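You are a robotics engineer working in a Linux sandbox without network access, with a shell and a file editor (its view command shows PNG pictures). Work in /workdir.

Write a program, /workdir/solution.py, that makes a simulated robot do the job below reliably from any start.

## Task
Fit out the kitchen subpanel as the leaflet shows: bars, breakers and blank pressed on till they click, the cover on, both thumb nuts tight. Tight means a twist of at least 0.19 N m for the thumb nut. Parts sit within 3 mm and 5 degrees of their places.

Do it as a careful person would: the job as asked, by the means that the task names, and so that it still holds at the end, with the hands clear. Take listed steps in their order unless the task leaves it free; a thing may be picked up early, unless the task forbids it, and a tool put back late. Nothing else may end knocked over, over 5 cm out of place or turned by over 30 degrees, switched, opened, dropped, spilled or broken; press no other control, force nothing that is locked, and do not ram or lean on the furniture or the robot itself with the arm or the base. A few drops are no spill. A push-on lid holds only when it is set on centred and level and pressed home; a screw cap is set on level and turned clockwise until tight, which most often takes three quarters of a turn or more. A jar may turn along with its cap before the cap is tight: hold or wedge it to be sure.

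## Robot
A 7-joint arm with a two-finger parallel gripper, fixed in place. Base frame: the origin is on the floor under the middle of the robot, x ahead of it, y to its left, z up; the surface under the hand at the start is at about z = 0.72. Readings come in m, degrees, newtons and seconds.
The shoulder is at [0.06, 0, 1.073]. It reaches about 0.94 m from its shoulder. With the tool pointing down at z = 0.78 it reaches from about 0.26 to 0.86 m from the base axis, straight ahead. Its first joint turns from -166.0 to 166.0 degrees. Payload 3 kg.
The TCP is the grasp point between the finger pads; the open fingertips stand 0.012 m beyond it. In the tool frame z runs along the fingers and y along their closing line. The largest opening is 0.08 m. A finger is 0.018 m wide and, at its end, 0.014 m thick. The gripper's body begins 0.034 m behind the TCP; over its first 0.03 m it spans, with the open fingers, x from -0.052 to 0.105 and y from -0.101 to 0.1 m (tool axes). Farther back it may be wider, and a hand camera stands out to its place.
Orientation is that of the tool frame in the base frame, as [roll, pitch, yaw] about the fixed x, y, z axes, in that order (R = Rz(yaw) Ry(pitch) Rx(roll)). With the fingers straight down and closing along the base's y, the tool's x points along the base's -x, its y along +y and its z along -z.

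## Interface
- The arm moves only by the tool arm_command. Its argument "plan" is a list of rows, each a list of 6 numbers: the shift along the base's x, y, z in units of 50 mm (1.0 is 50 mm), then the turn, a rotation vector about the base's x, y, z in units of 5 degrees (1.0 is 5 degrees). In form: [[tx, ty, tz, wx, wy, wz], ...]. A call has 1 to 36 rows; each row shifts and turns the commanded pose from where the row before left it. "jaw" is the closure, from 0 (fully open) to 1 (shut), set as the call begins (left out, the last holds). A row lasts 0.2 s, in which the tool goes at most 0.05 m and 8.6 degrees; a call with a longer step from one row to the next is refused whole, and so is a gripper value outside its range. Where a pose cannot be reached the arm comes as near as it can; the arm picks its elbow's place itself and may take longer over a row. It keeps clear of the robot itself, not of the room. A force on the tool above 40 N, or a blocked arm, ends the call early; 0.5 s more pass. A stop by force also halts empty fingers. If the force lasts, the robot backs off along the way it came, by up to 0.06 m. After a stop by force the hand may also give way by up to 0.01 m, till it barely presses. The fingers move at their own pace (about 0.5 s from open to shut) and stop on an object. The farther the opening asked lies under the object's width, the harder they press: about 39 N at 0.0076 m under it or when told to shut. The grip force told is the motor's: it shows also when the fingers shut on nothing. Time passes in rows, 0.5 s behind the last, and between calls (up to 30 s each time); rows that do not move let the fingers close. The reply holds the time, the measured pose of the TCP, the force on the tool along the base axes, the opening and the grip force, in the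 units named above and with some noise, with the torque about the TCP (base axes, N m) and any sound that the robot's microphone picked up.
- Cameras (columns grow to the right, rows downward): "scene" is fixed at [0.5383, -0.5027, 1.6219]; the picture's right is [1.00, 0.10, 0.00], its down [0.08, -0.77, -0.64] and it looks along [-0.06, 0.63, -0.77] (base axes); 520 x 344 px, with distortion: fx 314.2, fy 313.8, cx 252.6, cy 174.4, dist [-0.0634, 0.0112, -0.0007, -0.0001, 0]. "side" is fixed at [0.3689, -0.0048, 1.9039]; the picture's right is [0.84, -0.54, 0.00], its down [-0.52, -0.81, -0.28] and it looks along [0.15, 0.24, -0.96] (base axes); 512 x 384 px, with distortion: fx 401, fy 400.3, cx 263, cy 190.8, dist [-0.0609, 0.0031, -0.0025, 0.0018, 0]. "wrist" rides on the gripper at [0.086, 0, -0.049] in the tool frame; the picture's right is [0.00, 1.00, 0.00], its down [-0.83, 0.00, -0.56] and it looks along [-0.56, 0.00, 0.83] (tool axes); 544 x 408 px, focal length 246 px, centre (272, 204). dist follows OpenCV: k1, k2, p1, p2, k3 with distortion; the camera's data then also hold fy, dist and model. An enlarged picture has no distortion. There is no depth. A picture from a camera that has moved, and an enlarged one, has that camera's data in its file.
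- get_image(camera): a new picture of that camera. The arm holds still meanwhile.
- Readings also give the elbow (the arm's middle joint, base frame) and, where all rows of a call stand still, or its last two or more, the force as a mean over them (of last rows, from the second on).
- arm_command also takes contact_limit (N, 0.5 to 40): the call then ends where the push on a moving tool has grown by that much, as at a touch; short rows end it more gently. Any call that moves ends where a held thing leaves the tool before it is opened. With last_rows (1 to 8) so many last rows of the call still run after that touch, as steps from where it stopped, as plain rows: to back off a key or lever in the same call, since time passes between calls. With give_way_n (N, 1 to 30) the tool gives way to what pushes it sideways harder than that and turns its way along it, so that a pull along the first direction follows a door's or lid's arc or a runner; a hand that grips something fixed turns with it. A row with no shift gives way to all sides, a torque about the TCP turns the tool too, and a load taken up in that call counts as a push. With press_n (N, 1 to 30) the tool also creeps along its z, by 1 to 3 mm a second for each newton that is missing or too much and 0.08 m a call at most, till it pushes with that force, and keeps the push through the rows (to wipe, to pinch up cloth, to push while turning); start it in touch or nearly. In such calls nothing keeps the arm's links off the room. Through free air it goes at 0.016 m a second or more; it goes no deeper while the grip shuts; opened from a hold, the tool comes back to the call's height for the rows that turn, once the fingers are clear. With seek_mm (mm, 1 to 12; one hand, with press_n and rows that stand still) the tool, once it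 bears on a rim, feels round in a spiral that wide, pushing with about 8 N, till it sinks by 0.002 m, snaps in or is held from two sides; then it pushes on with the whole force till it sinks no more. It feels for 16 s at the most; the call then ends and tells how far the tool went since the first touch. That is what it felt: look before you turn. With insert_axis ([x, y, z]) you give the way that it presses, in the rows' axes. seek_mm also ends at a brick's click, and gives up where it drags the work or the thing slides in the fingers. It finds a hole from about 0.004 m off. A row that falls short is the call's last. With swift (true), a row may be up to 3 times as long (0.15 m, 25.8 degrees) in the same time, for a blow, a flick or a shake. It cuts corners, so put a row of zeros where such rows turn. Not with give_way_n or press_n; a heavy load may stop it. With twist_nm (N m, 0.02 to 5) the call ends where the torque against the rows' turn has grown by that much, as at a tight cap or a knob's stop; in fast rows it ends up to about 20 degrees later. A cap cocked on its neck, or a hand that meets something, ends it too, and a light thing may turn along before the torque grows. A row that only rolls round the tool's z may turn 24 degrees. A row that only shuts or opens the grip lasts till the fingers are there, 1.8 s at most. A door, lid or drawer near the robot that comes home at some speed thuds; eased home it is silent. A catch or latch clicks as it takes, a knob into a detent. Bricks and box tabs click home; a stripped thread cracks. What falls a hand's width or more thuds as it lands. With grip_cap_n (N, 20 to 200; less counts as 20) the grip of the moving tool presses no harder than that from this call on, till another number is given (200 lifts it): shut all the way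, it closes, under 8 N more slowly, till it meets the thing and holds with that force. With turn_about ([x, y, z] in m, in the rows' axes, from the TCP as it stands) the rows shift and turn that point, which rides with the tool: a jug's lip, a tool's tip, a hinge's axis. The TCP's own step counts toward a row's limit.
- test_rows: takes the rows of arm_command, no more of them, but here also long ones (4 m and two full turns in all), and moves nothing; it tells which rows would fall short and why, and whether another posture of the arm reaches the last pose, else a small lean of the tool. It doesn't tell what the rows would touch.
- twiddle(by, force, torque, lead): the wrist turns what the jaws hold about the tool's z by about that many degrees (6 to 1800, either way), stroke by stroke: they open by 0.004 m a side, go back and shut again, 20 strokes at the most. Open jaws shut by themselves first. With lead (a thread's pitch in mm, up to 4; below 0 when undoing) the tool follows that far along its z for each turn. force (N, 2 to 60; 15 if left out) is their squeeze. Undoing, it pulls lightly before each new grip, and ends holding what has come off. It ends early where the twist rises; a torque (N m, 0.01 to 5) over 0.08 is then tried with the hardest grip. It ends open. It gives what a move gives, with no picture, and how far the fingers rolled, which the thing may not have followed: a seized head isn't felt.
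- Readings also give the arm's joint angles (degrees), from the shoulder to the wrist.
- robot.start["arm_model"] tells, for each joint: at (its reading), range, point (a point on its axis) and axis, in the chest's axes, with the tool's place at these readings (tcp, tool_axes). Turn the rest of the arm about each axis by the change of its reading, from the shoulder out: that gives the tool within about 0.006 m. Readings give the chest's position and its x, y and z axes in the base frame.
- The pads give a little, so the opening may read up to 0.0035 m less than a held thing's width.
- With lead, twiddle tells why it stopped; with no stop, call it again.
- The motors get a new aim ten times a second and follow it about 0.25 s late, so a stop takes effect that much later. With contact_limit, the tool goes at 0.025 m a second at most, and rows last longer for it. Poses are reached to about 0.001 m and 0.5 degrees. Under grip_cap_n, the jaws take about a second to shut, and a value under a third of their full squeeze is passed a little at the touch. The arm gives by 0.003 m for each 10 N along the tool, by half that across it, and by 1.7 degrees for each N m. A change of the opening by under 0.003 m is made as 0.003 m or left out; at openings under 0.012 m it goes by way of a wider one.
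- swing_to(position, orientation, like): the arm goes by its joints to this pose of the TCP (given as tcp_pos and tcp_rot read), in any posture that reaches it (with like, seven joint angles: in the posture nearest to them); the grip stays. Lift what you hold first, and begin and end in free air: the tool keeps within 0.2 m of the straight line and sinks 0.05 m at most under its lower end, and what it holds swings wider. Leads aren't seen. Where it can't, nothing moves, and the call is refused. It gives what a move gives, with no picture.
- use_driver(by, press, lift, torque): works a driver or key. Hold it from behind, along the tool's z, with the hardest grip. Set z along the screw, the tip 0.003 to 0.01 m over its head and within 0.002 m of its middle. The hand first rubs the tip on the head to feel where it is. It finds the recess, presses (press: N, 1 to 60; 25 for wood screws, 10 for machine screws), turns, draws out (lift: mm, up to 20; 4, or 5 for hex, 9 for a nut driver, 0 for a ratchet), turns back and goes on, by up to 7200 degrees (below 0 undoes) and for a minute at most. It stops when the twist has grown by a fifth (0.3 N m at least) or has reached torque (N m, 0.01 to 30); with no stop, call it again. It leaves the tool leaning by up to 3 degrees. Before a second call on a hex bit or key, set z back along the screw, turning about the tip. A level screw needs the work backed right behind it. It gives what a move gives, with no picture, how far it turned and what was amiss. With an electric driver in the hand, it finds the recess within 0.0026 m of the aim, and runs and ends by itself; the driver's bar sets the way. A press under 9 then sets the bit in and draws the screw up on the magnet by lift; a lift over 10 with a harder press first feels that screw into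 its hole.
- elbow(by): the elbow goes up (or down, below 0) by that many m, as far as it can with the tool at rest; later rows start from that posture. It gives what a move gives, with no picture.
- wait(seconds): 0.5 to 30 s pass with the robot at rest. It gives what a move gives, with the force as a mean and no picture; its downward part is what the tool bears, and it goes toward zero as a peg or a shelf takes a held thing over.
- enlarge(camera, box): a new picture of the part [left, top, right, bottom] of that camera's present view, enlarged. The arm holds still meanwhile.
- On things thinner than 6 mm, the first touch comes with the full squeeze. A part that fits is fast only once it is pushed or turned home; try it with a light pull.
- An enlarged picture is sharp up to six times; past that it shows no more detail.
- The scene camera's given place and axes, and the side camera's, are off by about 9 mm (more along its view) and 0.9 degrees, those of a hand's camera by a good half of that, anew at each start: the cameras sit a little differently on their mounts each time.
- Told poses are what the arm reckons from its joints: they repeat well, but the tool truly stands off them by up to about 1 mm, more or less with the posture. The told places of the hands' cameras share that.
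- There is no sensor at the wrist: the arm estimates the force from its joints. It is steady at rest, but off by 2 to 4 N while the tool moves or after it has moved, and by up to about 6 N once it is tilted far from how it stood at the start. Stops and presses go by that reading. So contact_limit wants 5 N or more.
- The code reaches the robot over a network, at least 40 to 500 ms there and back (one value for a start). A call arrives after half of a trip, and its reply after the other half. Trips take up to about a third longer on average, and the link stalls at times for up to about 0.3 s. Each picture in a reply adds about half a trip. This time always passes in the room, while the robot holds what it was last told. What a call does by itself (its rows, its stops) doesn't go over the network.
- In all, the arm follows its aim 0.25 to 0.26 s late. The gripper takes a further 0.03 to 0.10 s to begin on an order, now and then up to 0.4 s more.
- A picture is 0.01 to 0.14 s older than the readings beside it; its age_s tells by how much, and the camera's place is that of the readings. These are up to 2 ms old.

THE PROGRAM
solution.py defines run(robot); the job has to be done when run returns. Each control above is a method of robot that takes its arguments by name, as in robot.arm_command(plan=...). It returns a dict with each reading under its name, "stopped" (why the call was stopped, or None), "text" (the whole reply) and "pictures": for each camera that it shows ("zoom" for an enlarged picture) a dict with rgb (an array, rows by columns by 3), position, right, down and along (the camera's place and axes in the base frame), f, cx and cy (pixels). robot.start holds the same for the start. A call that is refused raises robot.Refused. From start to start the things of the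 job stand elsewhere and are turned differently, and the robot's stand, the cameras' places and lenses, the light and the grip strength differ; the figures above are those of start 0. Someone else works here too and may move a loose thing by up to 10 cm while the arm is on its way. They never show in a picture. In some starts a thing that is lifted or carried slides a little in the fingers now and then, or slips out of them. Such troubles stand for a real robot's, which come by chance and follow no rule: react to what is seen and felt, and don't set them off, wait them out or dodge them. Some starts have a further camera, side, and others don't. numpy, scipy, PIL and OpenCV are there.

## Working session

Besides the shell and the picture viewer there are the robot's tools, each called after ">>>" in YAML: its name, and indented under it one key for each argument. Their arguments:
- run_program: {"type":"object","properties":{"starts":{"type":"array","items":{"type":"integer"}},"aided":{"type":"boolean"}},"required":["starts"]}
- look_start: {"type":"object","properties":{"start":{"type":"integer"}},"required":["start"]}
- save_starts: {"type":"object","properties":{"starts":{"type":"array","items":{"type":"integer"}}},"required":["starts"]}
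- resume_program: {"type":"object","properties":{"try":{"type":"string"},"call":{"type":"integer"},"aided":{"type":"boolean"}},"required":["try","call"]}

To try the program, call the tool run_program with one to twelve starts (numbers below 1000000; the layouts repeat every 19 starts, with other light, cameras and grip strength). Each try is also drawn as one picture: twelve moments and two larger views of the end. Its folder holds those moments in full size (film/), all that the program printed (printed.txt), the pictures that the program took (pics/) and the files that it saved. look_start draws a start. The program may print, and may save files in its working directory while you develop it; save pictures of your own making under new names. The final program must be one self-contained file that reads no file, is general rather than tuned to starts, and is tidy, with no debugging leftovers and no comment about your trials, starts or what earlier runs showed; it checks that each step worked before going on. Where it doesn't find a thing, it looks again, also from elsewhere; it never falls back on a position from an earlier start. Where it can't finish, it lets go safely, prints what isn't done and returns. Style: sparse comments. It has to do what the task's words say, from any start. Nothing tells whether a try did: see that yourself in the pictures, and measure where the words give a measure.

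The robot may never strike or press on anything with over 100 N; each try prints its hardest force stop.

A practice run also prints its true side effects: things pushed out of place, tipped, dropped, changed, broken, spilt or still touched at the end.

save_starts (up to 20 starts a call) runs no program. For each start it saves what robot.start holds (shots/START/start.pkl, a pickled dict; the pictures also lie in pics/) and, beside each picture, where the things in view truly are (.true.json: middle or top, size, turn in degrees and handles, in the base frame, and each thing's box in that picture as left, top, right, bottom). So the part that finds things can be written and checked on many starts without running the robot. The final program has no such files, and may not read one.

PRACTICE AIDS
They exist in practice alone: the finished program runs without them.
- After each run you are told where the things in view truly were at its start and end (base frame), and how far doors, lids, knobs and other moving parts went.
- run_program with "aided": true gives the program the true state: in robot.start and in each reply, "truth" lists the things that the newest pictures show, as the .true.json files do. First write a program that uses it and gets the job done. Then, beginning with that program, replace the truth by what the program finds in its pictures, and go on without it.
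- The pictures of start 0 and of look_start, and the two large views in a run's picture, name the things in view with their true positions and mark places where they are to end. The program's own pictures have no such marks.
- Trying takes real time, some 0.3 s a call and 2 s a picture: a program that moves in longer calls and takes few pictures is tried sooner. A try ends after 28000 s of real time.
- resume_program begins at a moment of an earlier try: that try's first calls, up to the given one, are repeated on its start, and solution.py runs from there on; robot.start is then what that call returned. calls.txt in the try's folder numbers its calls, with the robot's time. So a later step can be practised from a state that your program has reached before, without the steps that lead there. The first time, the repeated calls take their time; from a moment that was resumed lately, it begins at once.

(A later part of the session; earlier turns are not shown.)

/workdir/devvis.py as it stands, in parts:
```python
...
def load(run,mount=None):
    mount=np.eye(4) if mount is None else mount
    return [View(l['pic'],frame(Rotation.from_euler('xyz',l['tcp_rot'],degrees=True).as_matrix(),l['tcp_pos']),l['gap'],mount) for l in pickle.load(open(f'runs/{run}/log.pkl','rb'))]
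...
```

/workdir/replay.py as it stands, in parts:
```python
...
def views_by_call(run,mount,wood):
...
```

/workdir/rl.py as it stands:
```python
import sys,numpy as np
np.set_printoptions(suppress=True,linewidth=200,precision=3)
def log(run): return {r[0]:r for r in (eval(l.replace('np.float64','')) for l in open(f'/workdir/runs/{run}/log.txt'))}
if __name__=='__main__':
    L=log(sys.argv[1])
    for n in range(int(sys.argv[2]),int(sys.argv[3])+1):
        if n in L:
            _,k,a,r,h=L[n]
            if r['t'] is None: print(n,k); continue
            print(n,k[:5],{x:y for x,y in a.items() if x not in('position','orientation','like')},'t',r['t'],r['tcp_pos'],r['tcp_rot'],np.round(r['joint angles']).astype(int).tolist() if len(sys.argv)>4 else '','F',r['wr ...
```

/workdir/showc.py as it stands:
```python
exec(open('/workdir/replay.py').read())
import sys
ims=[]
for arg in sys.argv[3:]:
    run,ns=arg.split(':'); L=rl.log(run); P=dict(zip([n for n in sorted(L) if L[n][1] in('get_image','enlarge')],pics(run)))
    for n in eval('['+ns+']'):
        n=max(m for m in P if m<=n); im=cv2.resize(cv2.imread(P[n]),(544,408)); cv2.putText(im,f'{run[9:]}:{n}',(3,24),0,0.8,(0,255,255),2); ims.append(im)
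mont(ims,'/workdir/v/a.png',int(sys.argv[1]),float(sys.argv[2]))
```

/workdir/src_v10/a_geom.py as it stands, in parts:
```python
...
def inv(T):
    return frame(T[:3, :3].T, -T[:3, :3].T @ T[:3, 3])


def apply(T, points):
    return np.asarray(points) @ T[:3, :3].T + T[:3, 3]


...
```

```bash
cd /workdir; cat src/f_world.py; cut -c1-180 runs/046_start3019/trace.txt | sed -n '50,200p'
```

```text
# ---------------------------------------------------------------- what stands on the bench

CLEAR = 22 * MM


def between(first, last, degrees):
    return np.linspace(first, last, int(abs(last - first).max() / degrees) + 2)


class Thing:
    """A part is astray while it is not known to lie on the bench in one of its usual ways."""

    def __init__(self, kind, pose, astray=False):
        self.kind, self.pose, self.astray = kind, pose, astray
        self.fitted = self.confirmed = False
        self.doubted_at = np.full(3, np.inf)  # a place at which a single picture did not show it well

    @property
    def centre(self):
        return apply(self.pose, self.kind.shape.centre)

    @property
    def rest(self):
        return int(np.argmax([R[2, :3] @ self.pose[2, :3] for R in self.kind.rests]))


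class Obstacles:
    """Tells how much room the hand, a held part and the arm have."""

    def __init__(self, bodies, panel):
        self.points = np.vstack([apply(T, shape.cloud) for shape, T in bodies])
        self.tree, self.to_bench = cKDTree(self.points), inv(panel)

    def room(self, shape, T, most):
        near = self.points[self.tree.query_ball_point(apply(T, shape.centre), shape.radius + most)]
        return shape.distance(apply(inv(T), near), most)

    def overhead(self, shape, T):
        """Height over the bench, or distance from the wall if that is less."""
        corners = apply(self.to_bench @ T, shape.corners)
        return min(corners[:, 2].min(), BENCH[1, 1] - corners[:, 1].max())

    def hand_room(self, tool, gap, most):
        """The fingers may come close to the bench."""
        rooms = [self.room(shape, T, most) for shape, T in fingers(tool, gap) + [(PALM, tool)]]
        low = min(self.overhead(shape, T) for shape, T in fingers(tool, gap))
        return min(rooms + [self.overhead(PALM, tool), most if low > MM else low - MM])

    def arm_room(self, joints):
        """For the joint places of one posture."""
        balls = np.vstack([np.linspace(joints[3], joints[4], 7), (joints[4] + joints[6]) / 2])
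        local = apply(self.to_bench, balls)
        nearest = self.tree.query(balls, distance_upper_bound=0.2)[0]
        return np.min([nearest, local[:, 2], BENCH[1, 1] - local[:, 1]]) - 0.075


class Mover:
    """Knows where things are and takes the arm between them."""

    def __init__(self, robot):
        self.arm = Arm(robot)
        self.linkage = self.arm.linkage
        self.panel, self.things = None, []
        self.held, self.in_hand, self.width = None, None, 0.0

    @property
    def ground(self):
        return self.panel[2, 3]

    def bodies(self, *without):
        rest = [t for t in self.things if t is not self.held and t not in without]
        return [(PANEL.bulk, self.panel)] + [(t.kind.bulk, t.pose) for t in rest]

    def obstacles(self, *without):
        return Obstacles(self.bodies(*without) + [(STAND, UPRIGHT), (PRONGS, self.panel)], self.panel)

    def leeway(self, obstacles, tool, joints, most):
        """How much room the hand, what it holds and the arm have, up to most."""
        rooms = [obstacles.hand_room(tool, self.arm.gap, most), obstacles.arm_room(joints)]
        if self.held:
            shape, T = self.held.kind.bulk, tool @ self.in_hand
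            rooms += [obstacles.room(shape, T, most), obstacles.overhead(shape, T)]
        return min(rooms)

    def is_free(self, obstacles, first, last, margin):
        """Whether the joints can turn evenly from one posture to another."""
        tools, joints, _ = self.linkage.forward(between(first, last, 3 * margin / CLEAR))
        return all(self.leeway(obstacles, T, j, margin) >= margin for T, j in zip(tools, joints))

    def ladder(self, obstacles, T, start=None):
        """The poses above T that the hand can rise to in a straight line, as (pose, posture, room)."""
        out, best = unit((T[:3, 3] - self.linkage.shoulder) * [1, 1, 0]), []
        lifts = np.arange(0, max(self.ground + 0.3 - T[2, 3], 0.05), 0.025)
        for slope in (0, 0.25, -0.25, 0.5, -0.5):
            poses = [shift(*(lift * (EZ + slope * out))) @ T for lift in lifts]
            postures, reached = self.linkage.solve(poses, start)
            reached[0] |= start is not None
            rungs = []
            for pose, posture, joints, fine in zip(poses, postures, self.linkage.forward(postures)[1], reached):
                room = self.leeway(obstacles, pose, joints, CLEAR)
                if not fine or (rungs and room < min(rungs[0][2] - 2 * MM, CLEAR / 2)):
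                    break
                rungs.append((pose, posture, room))
            best = max(best, rungs, key=lambda way: len(way) - 1.5 * (way is rungs and slope != 0))
            if len(best) >= min(len(lifts), 6):
                break
        return best

    def overhead(self, posture):
        """A posture high over the bench, turned like the given one."""
        tool = self.linkage.forward(posture)[0][0]
        return np.array([self.linkage.bearing(tool[:3, 3]), -12, 0, 126, 0, 66, posture[6]])

    def detours(self, first, last):
        """Lists of postures by which to go over the things between two postures."""
        over = [self.overhead(first), self.overhead(last)]
        middle = np.mean(over, 0)
        yield from ([np.mean(over + [first, last], 0)], [middle], over)
        for shoulder, elbow in ((-10, -12), (-4, -20), (-14, 0)):
            lift = np.array([0, shoulder, 0, elbow, 0, 0, 0])
            yield from ([first + lift, middle], [middle, last + lift], [first + lift, *over, last + lift])

    def route(self, goal):
        """Where to rise to, the postures to pass through, where to come down from, and the room on the way."""
        obstacles = self.obstacles()
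        ladders = self.ladder(obstacles, self.arm.aim, self.arm.q), self.ladder(obstacles, goal)
        if not all(ladders):
            raise NoWay('the place is out of reach')
        for margin in (CLEAR, CLEAR / 2, CLEAR / 5):
            ups, downs = ([rung for rung in rungs if rung[2] >= margin] for rungs in ladders)
            if not (ups and downs):
                continue
            heights = self.ground + np.array([0, 0.1, 0.13, 0.16, 0.19, 0.23, 0.28])
            pairs = [[min(rungs, key=lambda rung: abs(rung[0][2, 3] - z)) for rungs in (ups, downs)] for z in heights]
            tried = []
            for up, down in pairs:
                if (id(up), id(down)) not in tried and self.is_free(obstacles, up[1], down[1], margin):
                    return up[0], [down[1]], down[0], margin
                tried.append((id(up), id(down)))
            for up, down in (pairs[3], pairs[-1]):
                for via in self.detours(up[1], down[1]):
                    path = [up[1]] + via + [down[1]]
                    if all(self.is_free(obstacles, a, b, margin) for a, b in zip(path, path[1:])):
                        return up[0], path[1:], down[0], margin
        raise NoWay('there is no free way')

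    def edge_along(self, goal, posture):
        """Like the arm's swing, but slowly and by feel where there is little room."""
        arm, obstacles, path = self.arm, self.obstacles(), between(self.arm.q, posture, 1)[1:]
        tools, joints, _ = self.linkage.forward(path)
        tools[-1] = goal
        tight = [self.leeway(obstacles, T, j, CLEAR / 2) < CLEAR / 2 for T, j in zip(tools, joints)]
        for slow, stretch in itertools.groupby(range(len(path)), tight.__getitem__):
            stretch = list(stretch)
            if arm.follow(tools[stretch], contact_limit=15) if slow else arm.swing(tools[stretch[-1]], path[stretch[-1]]):
                break
        return arm.reply['stopped']

    def travel(self, goal):
        """Up, across and down to goal, no higher than is needed."""
        arm = self.arm
        start, postures, end, margin = self.route(goal)
        stopped = apart(start, arm.aim)[0] > MM and arm.follow([start])
        swing = self.edge_along if margin < CLEAR / 2 or apart(start, arm.tool)[0] > 5 * MM else arm.swing
        for posture, T in zip(postures, list(self.linkage.forward(postures)[0][:-1]) + [end]):
            stopped = stopped or swing(T, posture)
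        stopped = stopped or (apart(end, goal)[0] > 0.1 * MM and arm.follow([goal]))
        if stopped or apart(arm.tool, goal)[0] > 5 * MM:
            raise Trouble(f'the arm did not arrive ({stopped})')
  sight hand 0.73 [ 1.3  0.7  5.5  0.6 -1.5  0.2] panel 0.79 [0.2 0.6 0. ] n243
  sight hand 0.73 [ 1.2  0.8  5.6  0.5 -1.4  0.4] panel 0.78 [0.1 0.6 0. ] n245
  lower_to touch 0.8 n247
  press 12 z 806.2 F 8.87 snaps 2 pops 0 n248
  press 20 z 806.0 F 16.56 snaps 2 pops 0 n249
  press 26 z 805.1 F 22.34 snaps 3 pops 0 n250
INJECT pop
  press 12 z 805.1 F 11.38 snaps 3 pops 1 n260
  press 20 z 805.1 F 19.18 snaps 3 pops 1 n261
  press 26 z 805.1 F 25.99 snaps 3 pops 1 n262
  press 30 z 805.1 F 29.79 snaps 3 pops 1 n263
  press_again double breaker False n266
checkpoint 3 266
red breaker
  inspect True red [-377.  117.] rest2 n270
  take tilt 44 w 44.0 gap 43.5 grip 42.7 F 1.1 n277
  set_down tilt 46 ag 0.95 inhand [-0.1  0.6  1.4 -0.2  0.2 -0.4] n286
  inspect True red [-374.  146.] rest0 n290
  take tilt 0 w 44.0 gap 43.5 grip 42.0 F -0.2 n297
  sight hand 0.77 [ 1.1  0.6  1.1  0.3 -0.6  0.2] panel 0.88 [ 0.  -0.1  0. ] n300
  sight hand 0.70 [ 0.6  0.6  1.5  0.3 -0.4  0.3] panel 0.74 [-0.3  0.1  0.1] n302
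  lower_to touch 0.1 n304
  press 12 z 801.6 F 10.15 snaps 3 pops 0 n305
  press 20 z 801.5 F 18.05 snaps 3 pops 0 n306
  press 26 z 800.6 F 23.98 snaps 4 pops 0 n307
checkpoint 4 310
blue breaker
  inspect True blu [-191.  197.] rest2 n313
  take tilt 0 w 45.4 gap 45.9 grip 42.5 F -0.6 n320
  set_down tilt 0 ag 0.78 inhand [-0.2  0.2  0.8 -0.2 -0.2 -0. ] n326
  inspect True blu [-375.  145.] rest2 n329
  take tilt 20 w 44.0 gap 44.1 grip 42.9 F 0.0 n336
  set_down: TROUBLE the blue breaker slipped out n342
  !! the blue breaker slipped out n342
  forget blu [-425.   45.] rest0 n343
  examine False blu [-614.   66.] rest0 z 17 up [0. 0. 1.] astray True cpu 0 n353
  examine False blu [-560.  -19.] rest0 z 10 up [0. 0. 1.] astray True cpu 0 n359
  survey 10 views n380
  examine False blu [ 622. -152.] rest0 z 66 up [0. 0. 1.] astray True cpu 0 n386
  examine False blu [381. 171.] rest0 z 97 up [0. 0. 1.] astray True cpu 0 n392
  survey 28 views n457
  examine False blu [ 55. 213.] rest0 z 90 up [0. 0. 1.] astray True cpu 0 n463
  examine False blu [ 41. -84.] rest0 z 10 up [0. 0. 1.] astray True cpu 1 n469
  !! the arm did not arrive (the force on the tool passed its limit at 53 N (the readings are from after the stop); the commanded pose is now the measured one) n471
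  forget thu [-217. -184.] rest0 n473
  inspect True blu [-112. -159.] rest2 n474
  survey 10 views n498
  examine False thu [ 90. 123.] rest0 z 37 up [0. 0. 1.] astray True cpu 13 n504
  examine False thu [118. 120.] rest0 z 15 up [0. 0. 1.] astray True cpu 24 n510
  survey 28 views n571
  examine True thu [ 16. 119.] rest0 z 19 up [1.   0.   0.06] astray True cpu 12 n580
  examine True blu [-242. -156.] rest1 z 12 up [-1.  0.  0.] astray False cpu 11 n586
  inspect True blu [-242. -156.] rest1 n586
  way_back rank 2 cost 151 w 26 n586
  take: TROUBLE the thumb nut is not where it was n591
  !! the thumb nut is not where it was n591
  examine True thu [  7. 118.] rest0 z 24 up [ 1.    0.   -0.03] astray True cpu 11 n601
  inspect True thu [  7. 118.] rest0 n601
  way_back rank 2 cost 141 w 26 n601
  take: TROUBLE the thumb nut is not where it was n605
  !! the thumb nut is not where it was n605
  examine True thu [  7. 114.] rest0 z 22 up [1.   0.   0.01] astray True cpu 11 n615
  inspect True thu [  7. 114.] rest0 n615
  way_back rank 0 cost 27 w 26 n615
  take: TROUBLE the hand met something n623
  !! the hand met something n623
  examine True thu [  2. 113.] rest0 z 22 up [1.   0.   0.08] astray True cpu 11 n631
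  inspect True thu [  2. 113.] rest0 n631
  way_back rank 0 cost 26 w 26 n631
  take: TROUBLE the thumb nut was not gripped n643
  !! the thumb nut was not gripped n643
  examine True thu [-45. 113.] rest0 z 26 up [1.   0.   0.04] astray True cpu 25 n651
  inspect True thu [-45. 113.] rest0 n651
  way_back rank 0 cost 29 w 26 n651
  take: TROUBLE the thumb nut was not gripped n662
  !! the thumb nut was not gripped n662
  examine True thu [-61. 113.] rest0 z 27 up [ 1.  0. -0.] astray True cpu 12 n670
  inspect True thu [-61. 113.] rest0 n670
  way_back rank 0 cost 29 w 26 n670
  take: TROUBLE the hand met something n678
  !! the hand met something n678
  examine False thu [-61. 113.] rest0 z 27 up [ 1.  0. -0.] astray True cpu 10 n685
  forget thu [-61. 113.] rest0 n685
  inspect False thu [-61. 113.] rest0 n685
  examine False thu [-14. 120.] rest0 z 64 up [0. 0. 1.] astray True cpu 0 n695
  examine False thu [ 77. 130.] rest0 z 12 up [0. 0. 1.] astray True cpu 13 n701
  survey 10 views n722
  examine False thu [-20. 126.] rest0 z 19 up [0. 0. 1.] astray True cpu 25 n730
  examine False thu [ 36. 126.] rest0 z 34 up [0. 0. 1.] astray True cpu 23 n736
  survey 28 views n796
  examine False thu [-64. 124.] rest0 z 15 up [0. 0. 1.] astray True cpu 12 n805
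  examine False thu [ 20. 124.] rest0 z 20 up [0. 0. 1.] astray True cpu 25 n811
  examine False thu [-73. 136.] rest0 z 36 up [0. 0. 1.] astray True cpu 22 n817
  examine False thu [-99. 125.] rest0 z 12 up [0. 0. 1.] astray True cpu 1 n823
  examine False thu [-126.  125.] rest0 z 21 up [0. 0. 1.] astray True cpu 11 n829
  inspect True blu [-242. -156.] rest1 n832
  take tilt 44 w 44.0 gap 43.5 grip 41.8 F 1.3 n839
  set_down tilt 45 ag 0.97 inhand [-0.2  0.6  1.8  0.1 -1.  -0.4] n847
  inspect True blu [-475.   46.] rest0 n851
  take tilt 0 w 44.0 gap 43.5 grip 41.6 F 0.8 n858
  sight hand 0.81 [ 1.3  0.4  0.1  0.2 -1.5 -0.2] panel 0.94 [ 0.2  0.2 -0. ] n861
  sight hand 0.93 [ 1.4  0.4  0.   0.2 -1.4  0. ] panel 0.98 [-0.  -0.1  0. ] n863
  lower_to touch 1.0 n865
  press 12 z 801.0 F 9.75 snaps 4 pops 0 n866
  press 20 z 800.0 F 17.98 snaps 5 pops 0 n867
checkpoint 5 870
yellow breaker
  inspect True yel [-209.  117.] rest2 n873
  take tilt 35 w 45.4 gap 45.6 grip 41.6 F -0.6 n883
  set_down tilt 35 ag 0.85 inhand [-0.2  0.5  1.   0.3  0.1  0.6] n890
  inspect True yel [-377.   45.] rest2 n893
  take tilt 20 w 44.0 gap 44.1 grip 42.0 F -0.1 n901
  set_down tilt 70 ag 0.92 inhand [-0.2  0.5  1.4 -0.1 -0.2  0.4] n909
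  inspect True yel [-427.   46.] rest0 n912
  take tilt 0 w 44.0 gap 43.5 grip 42.3 F 0.3 n919
  sight hand 0.80 [ 0.8  0.4  4.7  0.2 -1.6 -0.1] panel 0.94 [ 0.1  0.  -0. ] n923
  sight hand 0.81 [ 1.2  0.5  4.3  0.  -2.4 -0.1] panel 0.94 [ 0.1 -0.1  0. ] n925
  lower_to touch 9.8 n927
  press 12 z 805.3 F 8.25 snaps 5 pops 0 n928
  press 12 z 805.5 F 9.72 snaps 5 pops 0 n929
  press 20 z 805.2 F 17.59 snaps 5 pops 0 n930
  press 26 z 803.8 F 23.79 snaps 6 pops 0 n931
checkpoint 6 934
yellow breaker
  inspect True yel [-511. -135.] rest2 n937
  take tilt 13 w 44.0 gap 44.1 grip 42.0 F 0.2 n944
  set_down tilt 77 ag 1.00 inhand [-0.4  0.4  1.1  0.1  0.3  0.3] n952
  inspect True yel [-426.   44.] rest0 n955
  take tilt 0 w 44.0 gap 43.5 grip 41.4 F 0.3 n962
INJECT yellow breaker high [0. 0. 0.] n965
  !! the yellow breaker slipped out n968
  forget yel [54.  0.] rest0 n968
  examine True yel [52. -0.] rest0 z 55 up [-0.02  0.01  1.  ] astray True cpu 20 n978
  survey 10 views n999
  examine False thu [ 91. 129.] rest0 z 19 up [0. 0. 1.] astray True cpu 12 n1005
  examine False thu [-43. 127.] rest0 z 22 up [0. 0. 1.] astray True cpu 25 n1011
  survey 28 views n1071
  examine False thu [ -5. 124.] rest0 z 14 up [0. 0. 1.] astray True cpu 13 n1080
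  examine False thu [-33. 128.] rest0 z 15 up [0. 0. 1.] astray True cpu 25 n1086
  examine False thu [ 45. 143.] rest0 z 45 up [0. 0. 1.] astray True cpu 0 n1092
  examine False thu [ 55. 128.] rest0 z 17 up [0. 0. 1.] astray True cpu 27 n1098
  examine False thu [-151.  125.] rest0 z 5 up [0. 0. 1.] astray True cpu 12 n1104
  way_back rank 0 cost 15 w 44 n1104
  pull_free F 0.6 pops 0 n1114
  take tilt 1 w 44.0 gap 43.5 grip 40.9 F -0.5 n1115
  set_down tilt 4 ag 0.82 inhand [ 0.4  0.5  2.3  0.1 -3.8 -0.2] n1122
  examine True yel [-376.   94.] rest0 z 34 up [0. 0. 1.] astray False cpu 12 n1128
  inspect True yel [-376.   94.] rest0 n1128
  inspect True yel [-375.   94.] rest0 n1131
  take tilt 0 w 44.0 gap 43.5 grip 42.2 F 0.3 n1138
  sight hand 0.77 [ 0.1  0.4  0.6  0.2 -1.4  0.9] panel 0.93 [ 0.1 -0.2  0. ] n1141
```

```bash
cd /workdir; python3 rl.py 046_start3019 336 346; python3 rl.py 046_start3019 463 476 q; python3 showc.py 4 0.7 046_start3019:329,333,345,347,463,467,469,473
```

```text
336 arm_c {'plan': 4} t 677.0 [0.6387, 0.3255, 0.7929] [-180.0, 20.1, -180.0]  F [0.3, 1.0, 0.0] Mz -0.25 gap 0.0441  
337 arm_c {'plan': 3} t 678.6 [0.6389, 0.3252, 0.8934] [-180.0, 20.1, -180.0]  F [0.4, 1.0, -0.6] Mz -0.2 gap 0.0441  
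338 swing {} t 682.4 [0.5608, 0.3803, 0.881] [179.4, -70.0, -59.5]  F [1.9, -2.2, 1.0] Mz -0.51 gap 0.0441  
339 arm_c {'plan': 1} t 683.5 [0.5609, 0.3804, 0.8565] [179.6, -70.0, -59.7]  F [2.3, 0.1, 1.5] Mz -0.51 gap 0.0441  
340 enlarge
341 arm_c {'plan': 3, 'contact_limit': 7} t 687.1 [0.5611, 0.3796, 0.7982] [179.6, -70.1, -59.8]  F [1.5, -0.6, 3.2] Mz -0.3 gap 0.0063 stopped in row 3: the held thing left the tool; the commanded pose is  
342 arm_c {'plan': 1, 'contact_limit': 12} t 688.5 [0.5612, 0.3805, 0.798] [179.6, -70.0, -59.8]  F [0.6, -0.7, 4.4] Mz -0.42 gap 0.0063 stopped in row 1: the force on the tool changed by as much as was aske 
343 arm_c {'plan': 5} t 690.4 [0.5613, 0.3793, 0.8909] [179.5, -70.0, -59.7]  F [2.1, -0.7, 0.3] Mz -0.56 gap 0.0063  
344 swing {} t 692.3 [0.565, 0.4187, 0.9428] [180.0, -33.9, -89.9]  F [1.0, -0.8, 1.6] Mz -0.28 gap 0.0063  
345 get_image
346 swing {} t 695.7 [0.5348, 0.3224, 0.8879] [-180.0, 1.9, -119.8]  F [1.4, -0.1, -0.5] Mz -0.02 gap 0.006  
463 enlarge
464 swing {} t 882.0 [0.4796, -0.0922, 0.8501] [179.7, -34.0, -180.0] [-8, 20, -2, 126, -5, 68, -7] F [0.4, 1.5, 1.4] Mz 0.04 gap 0.006  
465 enlarge
466 swing {} t 886.4 [0.4375, -0.1164, 0.8565] [179.9, 2.1, -90.3] [-18, 1, 1, 157, 5, 23, -111] F [-0.3, 1.2, 0.1] Mz 0.01 gap 0.006  
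467 enlarge
468 swing {} t 889.5 [0.4584, -0.1029, 0.8564] [-179.9, 2.0, -30.0] [-18, 3, 3, 153, 1, 26, -165] F [0.3, -0.5, 0.1] Mz -0.08 gap 0.006  
469 enlarge
470 swing {} t 892.9 [0.4527, 0.0273, 0.8509] [166.3, -8.6, -43.5] [-3, 4, 10, 152, -30, 33, -102] F [1.0, 0.7, 1.6] Mz -0.06 gap 0.006  
471 swing {} t 894.8 [0.449, 0.0698, 0.8642] [171.4, -20.9, -50.6] [2, 0, 12, 154, -45, 33, -74] F [0.6, -2.2, 1.8] Mz -0.12 gap 0.0 the force on the tool passed its limit at 53 N (the readings are from  
472 swing {} t 897.4 [0.3838, 0.0991, 0.8453] [179.8, -34.0, -120.0] [25, 7, 0, 148, -22, 56, -17] F [1.0, -0.2, 2.7] Mz -0.12 gap 0.0  ['heard: thud, thud, thud']
473 get_image
474 enlarge
475 swing {} t 900.6 [0.3572, 0.2031, 0.9435] [-179.5, -34.0, -120.2] [32, -2, 8, 139, -12, 75, -14] F [0.1, 0.4, 2.7] Mz -0.3 gap 0.0  
476 get_image
```

View /workdir/v/a.png

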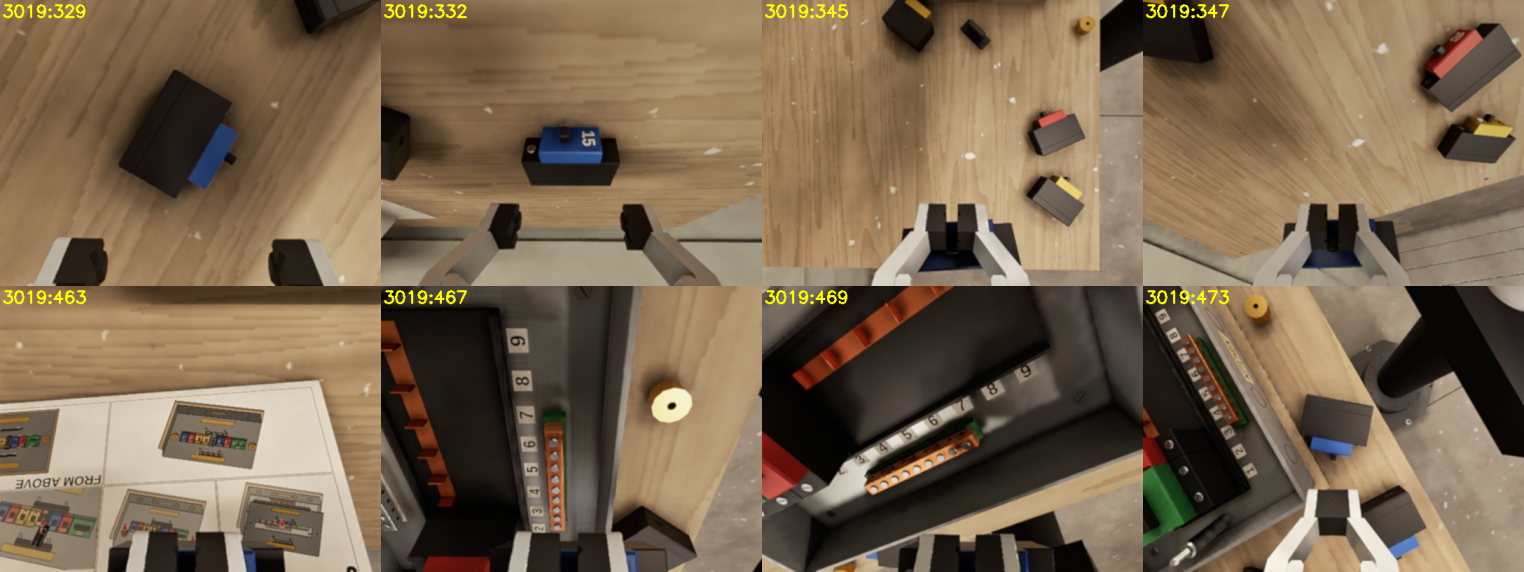

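```bash
cd /workdir; python3 - <<'E'
import rl,glob,os
for d in sorted(glob.glob('runs/0[34]*_start*')):
    run=os.path.basename(d)
    if not os.path.exists(d+'/log.txt'): continue
    try: L=rl.log(run)
    except Exception as e: continue
    ks=[n for n in sorted(L) if L[n][3]['t'] is not None]
    for i,n in enumerate(ks):
        r=L[n][3]
        if r['stopped'] and 'left the tool' in r['stopped']:
            gaps=[L[m][3]['finger_gap'] for m in ks[i-1:i+4]]
            if max(gaps[1:])>0.001: print(run,n,L[n][1],'z',r['tcp_pos'][2],gaps)
            else: print('.',end='')
E
echo; cut -c1-170 runs/046_start3010/trace.txt | tail -32; cat src/e_arm.py | sed -n '/^class Arm/,$p'
```

```text
........032_start13 192 swing_to z 0.8934 [0.0, 0.0, 0.0, 0.0, 0.0568]
................035_start5 482 swing_to z 0.8757 [0.015, 0.0, 0.0, 0.0, 0.0796]
....037_start10 306 arm_command z 0.7927 [0.0438, 0.0035, 0.0, 0.0, 0.0]
............................039_start39 296 arm_command z 0.7941 [0.0438, 0.0315, 0.033, 0.0333, 0.0333]
.039_start39 405 arm_command z 0.8848 [0.0435, 0.0036, 0.0, 0.0, 0.0]
.................040_start1007 333 swing_to z 0.9029 [0.0436, 0.016, 0.0, 0.0, 0.0]
....................041_start7 221 swing_to z 0.8452 [0.0437, 0.0135, 0.0, 0.0, 0.0]
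......................045_start3004 561 arm_command z 0.8234 [0.0432, 0.0065, 0.0065, 0.0065, 0.0065]
..................046_start3014 405 arm_command z 0.8185 [0.0437, 0.0062, 0.0062, 0.0062, 0.0062]
046_start3014 451 swing_to z 0.9441 [0.0062, 0.0, 0.0, 0.0, 0.0566]
..........046_start3019 341 arm_command z 0.7982 [0.0441, 0.0063, 0.0063, 0.0063, 0.0063]
.
checkpoint 6 430
yellow breaker
  inspect True yel [-504.  -87.] rest2 n433
  take tilt 20 w 44.0 gap 44.0 grip 32.0 F -0.5 n440
  set_down tilt 70 ag 0.89 inhand [ 0.2  0.3  0.9  0.2 -0.1  0.1] n448
  inspect True yel [-427.  -80.] rest0 n451
  take tilt 0 w 44.0 gap 43.6 grip 32.1 F -0.9 n458
  sight hand 0.77 [-0.3  0.   1.6 -0.1 -0.8  0.1] panel 0.89 [-0.1  0.2 -0. ] n463
  sight hand 0.98 [-0.2  0.3  1.5  0.1 -1.1  0.3] panel 0.77 [ 0.1  0.  -0. ] n465
  lower_to touch 0.6 n467
  press 12 z 800.7 F 8.68 snaps 7 pops 0 n468
checkpoint 7 471
red breaker
  inspect True red [-53. 174.] rest2 n474
  inspect True red [-53. 174.] rest2 n477
  take tilt 20 w 44.0 gap 43.6 grip 32.1 F -0.2 n486
  set_down tilt 70 ag 0.99 inhand [-0.5  0.2  1.4  0.1  0.2  0.2] n495
  inspect True red [-351.   45.] rest0 n498
  take tilt 0 w 44.0 gap 43.6 grip 32.0 F -1.7 n505
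  sight hand 0.76 [ 0.4  0.   1.3 -0.1 -1.3 -0. ] panel 0.86 [-0.1 -0.  -0. ] n509
  sight hand 0.99 [ 1.   0.3  0.9  0.1 -1.9  0. ] panel 0.82 [ 0.2  0.1 -0. ] n511
  lower_to touch 0.6 n513
  press 12 z 801.0 F 9.33 snaps 7 pops 0 n514
  press 20 z 800.1 F 18.14 snaps 8 pops 0 n515
checkpoint 8 518
blue breaker
  survey 10 views n539
  survey 28 views n597
  !! the blue breaker is not to be found n597
  survey 10 views n618
  survey 28 views n676
GIVE UP
class Arm:
    """The robot's controls, in terms of tool poses."""

    def __init__(self, robot):
        self.robot, self.linkage, self.mount = robot, Linkage(robot.start), np.eye(4)
        self.snaps = self.pops = 0
        self.note(robot.start)
        self.aim = self.tool
        picture = robot.start['pictures']['wrist']
        self.camera = inv(self.tool) @ View(picture, self.tool, self.gap, self.mount).told
        self.frame_size = np.array(picture['rgb'].shape[1::-1])
        self.focal = picture['f']

    def note(self, reply):
        self.reply = reply
        self.tool = frame(Rotation.from_euler('xyz', reply['tcp_rot'], degrees=True).as_matrix(), reply['tcp_pos'])
        self.q, self.gap = np.array(reply['joint angles']), reply['finger_gap']
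        self.force = np.array(reply.get('mean force', reply['wrist_force']))
        heard = ''.join(line for line in reply['text'].splitlines() if line.startswith('heard'))
        self.snaps, self.pops = self.snaps + heard.count('snap'), self.pops + heard.count('pop')
        if reply['stopped']:
            self.aim = self.tool
        return reply['stopped']

    def command(self, rows, **options):
        try:
            return self.note(self.robot.arm_command(plan=rows, **options))
        except self.robot.Refused as refusal:
            self.aim = self.tool
            raise Trouble(f'a move was refused ({refusal})')

    def follow(self, poses, stride=0.035, roll=7.0, rest=0, gap=None, **options):
        """Sets the jaws to gap and goes through the poses in straight lines. Gives the reason if it is stopped."""
        rows = []
        if gap is not None:
            rows, options['jaw'] = [[0.0] * 6] * 3, float(np.clip(1 - gap / OPEN, 0, 1))
        for T in poses:
            move = T[:3, 3] - self.aim[:3, 3]
            swing = Rotation.from_matrix(T[:3, :3] @ self.aim[:3, :3].T).as_rotvec(degrees=True)
            only_rolls = np.linalg.norm(move) < 1e-6 and np.linalg.norm(np.cross(swing, T[:3, 2])) < 1e-3
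            count = int(max(np.linalg.norm(move) / stride, np.linalg.norm(swing) / (roll if only_rolls else 7))) + 1
            rows += [np.r_[move / 0.05 / count, swing / 5 / count].tolist()] * count
            self.aim = T
        rows += [[0.0] * 6] * rest
        for i in range(0, len(rows), 36):
            if self.command(rows[i:i + 36], **options):
                break
        return self.reply['stopped']

    def feel(self, goal, limit, near):
        """Goes to goal unless it touches. The force is an estimate, so a touch that is not near goal is tried again."""
        for extra in (0, 5):
            if not self.follow([goal], contact_limit=limit + extra) or apart(self.tool, goal)[0] < near:
                break
        return self.reply['stopped']

    def swing(self, goal, posture):
        """Goes to a pose with all joints turning evenly, in stages."""
        stages = int((abs(posture - self.q) / [45, 45, 45, 60, 90, 90, 170]).max()) + 1
        path = np.linspace(self.q, posture, stages + 1)[1:]
        for q, T in zip(path, list(self.linkage.forward(path)[0][:-1]) + [goal]):
            angles = Rotation.from_matrix(T[:3, :3]).as_euler('xyz', degrees=True)
            try:
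                reply = self.robot.swing_to(position=T[:3, 3].tolist(), orientation=angles.tolist(), like=q.tolist())
                self.aim = T
                self.note(reply)
            except self.robot.Refused:
                self.follow(self.linkage.forward(np.linspace(self.q, q, 12)[1:])[0])
            if self.reply['stopped']:
                break
        return self.reply['stopped']

    def press(self, force, **options):
        """Pushes straight down. The arm gives under the push, so its aim then lies below it."""
        if not self.command([[0.0] * 6] * 6, press_n=force, insert_axis=[0, 0, -1], **options):
            self.aim = raised(self.tool, -max(0.0, self.force[2]) * 0.3 * MM)

    def ease(self):
        """Takes the push off the hand, and any marked sideways strain."""
        strain = (self.force - self.force.clip(-4, 4)) * [1, 1, 0]
        self.follow([shift(*strain * 0.15 * MM) @ self.tool])

    def jaws(self, gap):
        self.follow([], gap=gap)

    def pinch_softly(self):
        """Lets the hand centre itself on a thing that may be jammed, before the jaws shut fully."""
        self.command([[0.0] * 6] * 8, jaw=1.0, grip_cap_n=20, give_way_n=8)
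        self.aim = self.tool
        self.command([[0.0] * 6], grip_cap_n=200)

    def gaze(self, target, distance, yaw, tilt=0.0, roll=0.0):
        """The tool pose from which the camera looks at target."""
        T = spin(EZ, yaw) @ spin(EY, tilt) @ spin(EX, roll) @ DOWN
        return shift(*(target - apply(T @ self.camera, [0, 0, distance]))) @ T

    def view(self, around=None):
        """A picture; enlarged to just hold the points around, if these are given."""
        zoom = 1.0
        if around is not None:
            local = apply(inv(self.tool @ self.camera @ self.mount), around)
            uv = (self.focal * local[:, :2] / local[:, 2:].clip(0.01) + self.frame_size / 2).clip(0, self.frame_size)
            zoom = min(4.0, (self.frame_size / (np.ptp(uv, axis=0) + 1)).min())
        if zoom < 1.2:
            picture = self.robot.get_image(camera='wrist')['pictures']['wrist']
        else:
            half = self.frame_size / zoom / 2
            middle = ((uv.min(0) + uv.max(0)) / 2).clip(half, self.frame_size - half)
            corners = np.r_[middle - half, middle + half].round().astype(int).tolist()
            picture = self.robot.enlarge(camera='wrist', box=corners)['pictures']['zoom']
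        view = View(picture, self.tool, self.gap, self.mount)
        view.tool = self.tool = view.told @ inv(self.camera)
        return view
```

```bash
cd /workdir; cut -c1-220 runs/046_start3010/trace.txt | grep -n -v "^  press\|^  sight\|lower_to touch" | head -70
```

```text
1:  survey 10 views n53
2:  survey 28 views n111
3:stock ['lea [ 77. 399.] rest0', 'cov [401.  17.] rest0', 'dou [-222.   15.] rest2', 'red [-53. 173.] rest2', 'red [-122. -175.] rest2', 'blu [-222.  -87.] rest1', 'yel [-303.  119.] rest2', 'yel [-504.  -87.] rest2', 'gr
4:checkpoint 0 111
5:ground bar
6:  inspect True gro [-353.  -26.] rest1 n115
7:  take tilt 0 w 21.5 gap 20.6 grip 32.3 F 0.9 n122
8:  set_down tilt 0 ag 0.00 inhand [-0.  0.  0. -0.  0.  0.] n127
9:  inspect True gro [-375.   18.] rest1 n130
10:  roll done n140
11:  inspect True gro [-381.   31.] rest0 n146
12:  take tilt 0 w 11.6 gap 11.2 grip 31.7 F 1.4 n153
20:checkpoint 1 168
21:neutral bar
22:  inspect True neu [-441.  186.] rest1 n172
23:  roll done n182
24:  inspect True neu [-452.  193.] rest0 n188
25:  take tilt 36 w 11.6 gap 11.2 grip 31.3 F 1.4 n195
26:  set_down tilt 36 ag 0.90 inhand [ 0.  0. -0. -0.  0.  0.] n200
27:  inspect True neu [-374.  -56.] rest0 n206
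28:  take tilt 0 w 11.6 gap 11.2 grip 31.8 F 0.2 n213
35:checkpoint 2 227
36:double breaker
37:  inspect True dou [-223.   15.] rest2 n231
38:  take tilt 13 w 44.0 gap 44.0 grip 31.5 F -1.9 n238
39:  set_down tilt 76 ag 0.97 inhand [0.  0.2 1.5 0.  0.7 0.1] n246
40:  inspect True dou [-251.   20.] rest0 n249
41:  take tilt 0 w 44.0 gap 43.7 grip 32.4 F -2.1 n256
48:checkpoint 3 270
49:red breaker
50:  inspect True red [-122. -175.] rest2 n273
51:  take tilt 18 w 45.4 gap 46.0 grip 32.0 F -2.4 n280
52:  set_down tilt 18 ag 0.86 inhand [ 0.6  0.1  0.2 -0.3  0.1  0.2] n288
53:  inspect True red [-375.   20.] rest2 n291
54:  take tilt 13 w 44.0 gap 44.0 grip 32.0 F -0.9 n298
55:  set_down tilt 77 ag 1.00 inhand [0.3 0.4 0.9 0.4 0.1 0.2] n307
56:  inspect True red [-376.   -6.] rest0 n310
57:  take tilt 0 w 44.0 gap 43.6 grip 31.8 F 0.1 n317
64:checkpoint 4 332
65:blue breaker
66:  inspect True blu [-222.  -86.] rest2 n335
67:  take tilt 18 w 45.4 gap 45.7 grip 31.8 F -1.0 n343
68:  set_down tilt 18 ag 0.88 inhand [-0.1  0.4  1.8 -0.4  0.5 -0. ] n349
69:  inspect True blu [-350.  -29.] rest2 n352
70:  take tilt 13 w 44.0 gap 44.0 grip 32.2 F -1.3 n359
71:  set_down tilt 77 ag 0.99 inhand [-0.   0.4  1.3  0.   0.1  0.4] n367
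72:  inspect True blu [-351.  -80.] rest0 n370
73:  take tilt 0 w 44.0 gap 43.6 grip 31.8 F -0.9 n377
79:checkpoint 5 390
80:yellow breaker
81:  inspect True yel [-303.  120.] rest2 n393
82:  take tilt 13 w 44.0 gap 44.0 grip 31.9 F -1.1 n400
83:  set_down tilt 77 ag 1.00 inhand [0.7 0.4 0.7 0.2 0.1 0.3] n407
84:  inspect True yel [-300.   -5.] rest0 n410
85:  take tilt 0 w 44.0 gap 43.6 grip 32.0 F -1.4 n417
91:checkpoint 6 430
92:yellow breaker
93:  inspect True yel [-504.  -87.] rest2 n433
94:  take tilt 20 w 44.0 gap 44.0 grip 32.0 F -0.5 n440
95:  set_down tilt 70 ag 0.89 inhand [ 0.2  0.3  0.9  0.2 -0.1  0.1] n448
96:  inspect True yel [-427.  -80.] rest0 n451
97:  take tilt 0 w 44.0 gap 43.6 grip 32.1 F -0.9 n458
102:checkpoint 7 471
103:red breaker
104:  inspect True red [-53. 174.] rest2 n474
105:  inspect True red [-53. 174.] rest2 n477
106:  take tilt 20 w 44.0 gap 43.6 grip 32.1 F -0.2 n486
107:  set_down tilt 70 ag 0.99 inhand [-0.5  0.2  1.4  0.1  0.2  0.2] n495
108:  inspect True red [-351.   45.] rest0 n498
109:  take tilt 0 w 44.0 gap 43.6 grip 32.0 F -1.7 n505
```

View /workdir/runs/046_start3010/film.png

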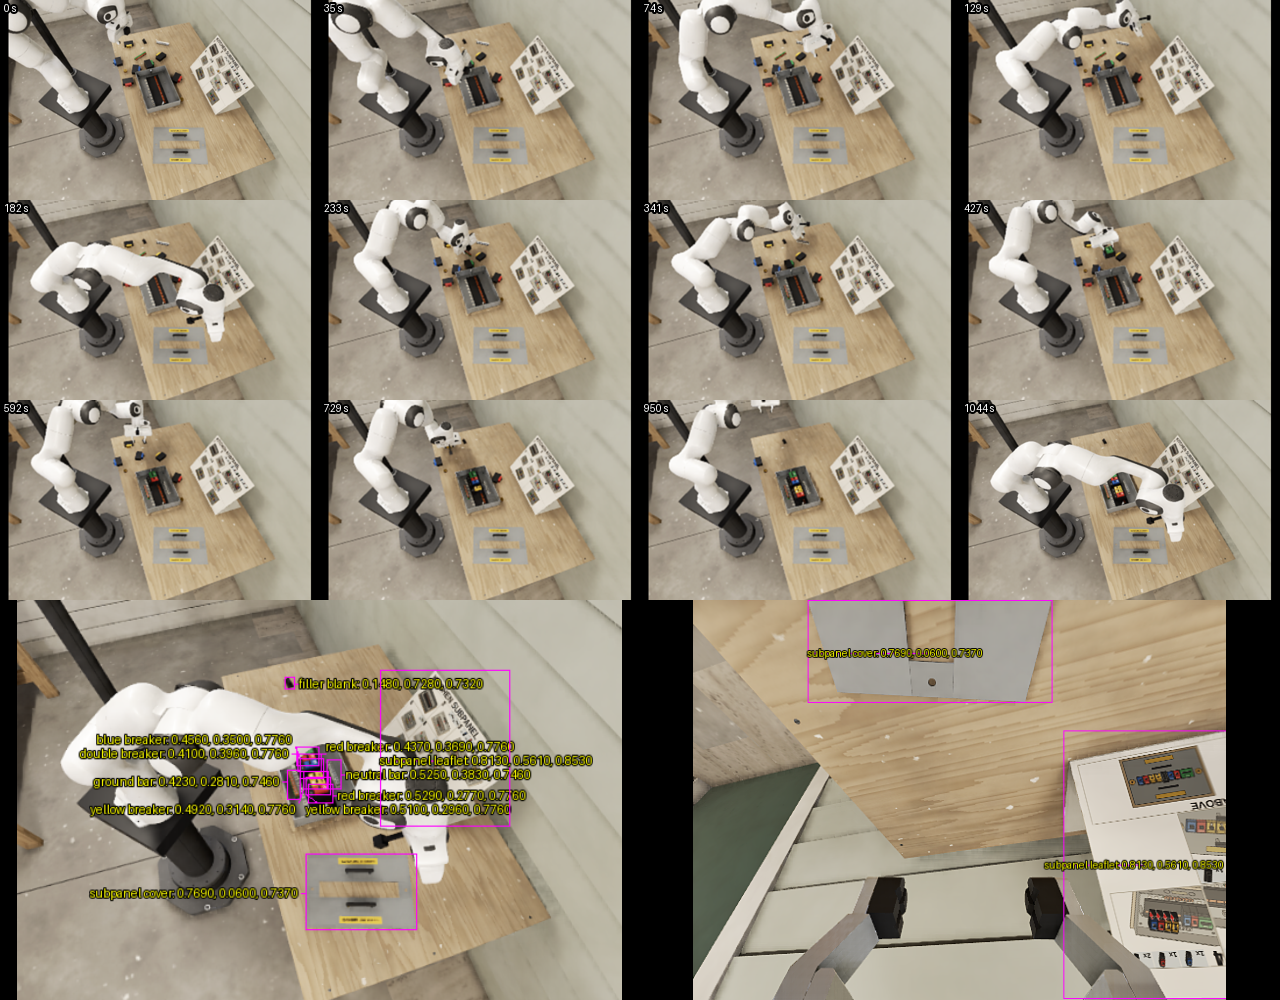

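>>> save_starts:
  starts: [3010]

```text
shots/3010: start.pkl, pics/000_scene.true.json, pics/000_wrist.true.json, pics/000_side.true.json
```

```bash
cd /workdir; head -3 runs/046_start3010/trace.txt | tail -1; cat off.py; sed -n '1,43p' src/d_seek.py; grep -n BENCH src/b_models.py; cat x_lib.py | head -40
```

```text
stock ['lea [ 77. 399.] rest0', 'cov [401.  17.] rest0', 'dou [-222.   15.] rest2', 'red [-53. 173.] rest2', 'red [-122. -175.] rest2', 'blu [-222.  -87.] rest1', 'yel [-303.  119.] rest2', 'yel [-504.  -87.] rest2', 'gro [-353.  -26.] rest1', 'thu [-238. -172.] rest0', 'thu [118. 138.] rest0', 'neu [-440.  186.] rest1', 'bla [-510.   48.] rest0'] lacking ['blue breaker']
exec(open('/workdir/showu.py').read().split("if __name__")[0])
import os
class Still:
    class Refused(Exception): pass
    def __init__(s,n): s.start=pickle.load(open(f'/workdir/shots/{n}/start.pkl','rb'))
def offline(run,near=None):
    """Fitter with panel, mount and wood rebuilt from the pictures of an untraced run; get(call, gap)."""
    s=int(run.split('start')[1]); j=Fitter(Still(s)); P=callpics(run); ns=sorted(P)
    def get(n,gap=0.08):
        v=View(picture(P[n]),None,gap,j.arm.mount); v.tool=v.told@inv(j.arm.camera)
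        if j.wood is not None: v.maps=tone_maps(v.rgb,j.wood)
        return v
    far=[get(n) for n in ns[:7]]
    j.wood=bench_colour(np.vstack([v.rgb[::3,::3].reshape(-1,3) for v in far]),60)
    far=[get(n) for n in ns[:7]]
    for _,j.panel in seek(far,PANEL,[],0.72,2):
        if apply(inv(j.panel),j.linkage.shoulder)[1]>0: j.panel=j.panel@shift(y=0.04)@spin(EZ,180)
        j.things=[Thing(LEAFLET,find_leaflet(far,j.panel))]
        near=[get(n) for n in ns[7:15]]
        if j.measure_panel(near):
            j.measure_wood(far); j.empty_panel=near; break
    return j,get,ns


# ---------------------------------------------------------------- finding things by their tones

def ramp(v, zero, one):
    return ((v - zero) / (one - zero)).clip(0, 1)


def bench_colour(pixels, percentile):
    """The colour of the bench top among the pixels, to undo the camera's cast and brightness."""
    r, g, b = pixels.T.astype(np.float32)
    warmth = (r - b) / (r + 1)
    woody = (r > g) & (g > b) & (r > 70) & (warmth < 0.6)
    return np.median(pixels[woody & (warmth > np.percentile(warmth[woody], percentile))], 0)


def tone_maps(rgb, wood):
    """Per pixel, how much (0 to 255) it looks like each tone."""
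    rgb = cv2.GaussianBlur(rgb.astype(np.float32), (0, 0), 0.6)
    gain = np.float32([1.0, 0.83, 0.62] / wood)
    glare = ramp(rgb.max(2, keepdims=True), 235, 255)
    hue, sat, val = cv2.split(cv2.cvtColor(rgb * (gain * (1 - glare) + gain.mean() * glare), cv2.COLOR_RGB2HSV))

    def band(centre, full, none):
        return ramp(abs(wrap(hue - centre)), none, full)

    lit = ramp(val, 0.15, 0.28)
    maps = {
        WOOD: band(33, 9, 18) * ramp(sat, 0.16, 0.26) * ramp(sat, 0.62, 0.52) * ramp(val, 0.3, 0.5),
        DARK: np.maximum(ramp(val, 0.62, 0.42) * ramp(sat, 0.42, 0.26), ramp(val, 0.26, 0.16)),
        RED: band(0, 9, 17) * ramp(sat, 0.35, 0.55) * lit,
        BLUE: band(220, 20, 35) * ramp(sat, 0.25, 0.42) * lit,
        GREEN: band(128, 30, 50) * ramp(sat, 0.2, 0.35) * lit,
        YELLOW: band(50, 8, 15) * ramp(sat, 0.42, 0.58) * ramp(val, 0.3, 0.5),
        COPPER: band(20, 7, 14) * ramp(sat, 0.44, 0.58) * lit,
        BRASS: np.maximum(band(42, 11, 19) * ramp(sat, 0.52, 0.66) * lit,
                          band(54, 10, 16) * ramp(sat, 0.06, 0.15) * ramp(val, 1.1, 1.25)),
        WHITE: ramp(sat, 0.24, 0.14) * ramp(val, 0.75, 1.0),
        GREY: ramp(sat, 0.24, 0.14) * ramp(val, 0.3, 0.45)}
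    maps[DULL] = np.maximum(maps[DARK], maps[GREY])
    return np.dstack([(maps[tone] * 255).astype(np.uint8) for tone in range(len(maps))])


6:BENCH = np.array([[-0.65, -0.22], [0.65, 0.51]])

import pickle,time
np.set_printoptions(suppress=True,linewidth=160,precision=4)
def tw(T): return (untwist(T)*[1e3,1e3,1e3,57.3,57.3,57.3]).round(1)
def dump(name,views,**k):
    pickle.dump(dict(views=[dict(rgb=v.rgb.astype(np.uint8),f=v.f,middle=v.middle,told=v.told,tool=v.tool,gap=v.gap) for v in views],**k),open(name+'.pkl','wb'))
KINDS={k.name:k for k in list(STOCK)+[LEAFLET]}
def restore(j,s):
    L=pickle.load(open(f'/workdir/lay/{s}.pkl','rb')); j.panel=L['panel']; j.arm.mount[:]=L['mount']; j.wood=L['wood']
    j.things=[Thing(KINDS[n],T) for n,T in L['things']]
def pick(j,name,i=0): return [t for t in j.things if t.kind.name.startswith(name)][i]
def note(*a):
    with open('trace.txt','a') as o: print(*a,file=o)
def trace(cls,name,fmt):
    f=getattr(cls,name)
    def g(self,*a,**k):
        try: r=f(self,*a,**k)
        except Trouble as e:
            note(f'  {name}: TROUBLE {e} n{getattr(self,"arm",self).robot.n}'); raise
        o=fmt(self,r,*a)
        if o: note(f'  {name}',o,f'n{getattr(self,"arm",self).robot.n}')
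        return r
    setattr(cls,name,g)
def where(j,t): return f"{t.kind.name[:3]} {(apply(inv(j.panel),t.centre)[:2]*1e3).round()} rest{t.rest}"
class Counting:
    def __init__(s,r,n=0): s._r=r; s.n=n; s.start=r.start; s.Refused=r.Refused
    def __getattr__(s,k):
        f=getattr(s._r,k)
        def g(**a):
            s.n+=1; r=f(**a)
            with open('log.txt','a') as o: o.write(repr((s.n,k,{x:(len(y) if x=='plan' else np.round(y,3).tolist() if isinstance(y,list) else y) for x,y in a.items()},{x:r.get(x) for x in ('t','tcp_pos','tcp_rot','joint angles','wrist_force','wrist_torque','finger_gap','stopped')},[l for l in r.get('text','').split('\n') if l.startswith('heard') or 'short' in l]))+'\n')
            return r
        return g
def save(j,tag):
    r=j.arm.robot
    pickle.dump(dict(n=r.n,start=r.start,aim=j.arm.aim,panel=j.panel,mount=j.arm.mount,wood=j.wood,things=[(t.kind.name,t.pose,t.fitted) for t in j.things],
        held=j.things.index(j.held) if j.held else None,in_hand=j.in_hand,width=getattr(j,'width',0),local=getattr(j,'local',None)),open(f'ck_{tag}.pkl','wb')); note('checkpoint',tag,r.n)
def resume(robot,path):
    L=pickle.load(open('/workdir/runs/'+path+'.pkl','rb')); r=Counting(robot,L['n']); r.start=L['start']; j=Fitter(r)
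    j.arm.command([[0.0]*6]); j.arm.aim=L['aim']; j.panel=L['panel']; j.arm.mount[:]=L['mount']; j.wood=L['wood']; j.things=[]
```

```bash
cd /workdir; cat > t_3010.py <<'E'
exec(open('/workdir/replay.py').read())
run='046_start3010'; L=pickle.load(open(f'runs/{run}/ck_8.pkl','rb')); P=L['panel']
for f in glob.glob('shots/3010/pics/*.true.json'):
    D=json.load(open(f)); D=D['things'] if isinstance(D,dict) and 'things' in D else D
    for t in (D if isinstance(D,list) else D.values()):
        if 'blue' in str(t.get('name','')): print(t, apply(inv(P),t.get('middle',t.get('top'))).round(3)); 
get,ns=views_by_call(run,L['mount'],L['wood'])
print([n for n in ns if 518<n<600])
E
python3 t_3010.py
```

```text
Traceback (most recent call last):
  File "/workdir/t_3010.py", line 6, in <module>
    if 'blue' in str(t.get('name','')): print(t, apply(inv(P),t.get('middle',t.get('top'))).round(3));
                                                 ~~~~~^^^^^^^^^^^^^^^^^^^^^^^^^^^^^^^^^^^^^
  File "/workdir/src/a_geom.py", line 50, in apply
    return np.asarray(points) @ T[:3, :3].T + T[:3, 3]
           ~~~~~~~~~~~~~~~~~~~^~~~~~~~~~~~~
ValueError: matmul: Input operand 0 does not have enough dimensions (has 0, gufunc core with signature (n?,k),(k,m?)->(n?,m?) requires 1)
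```

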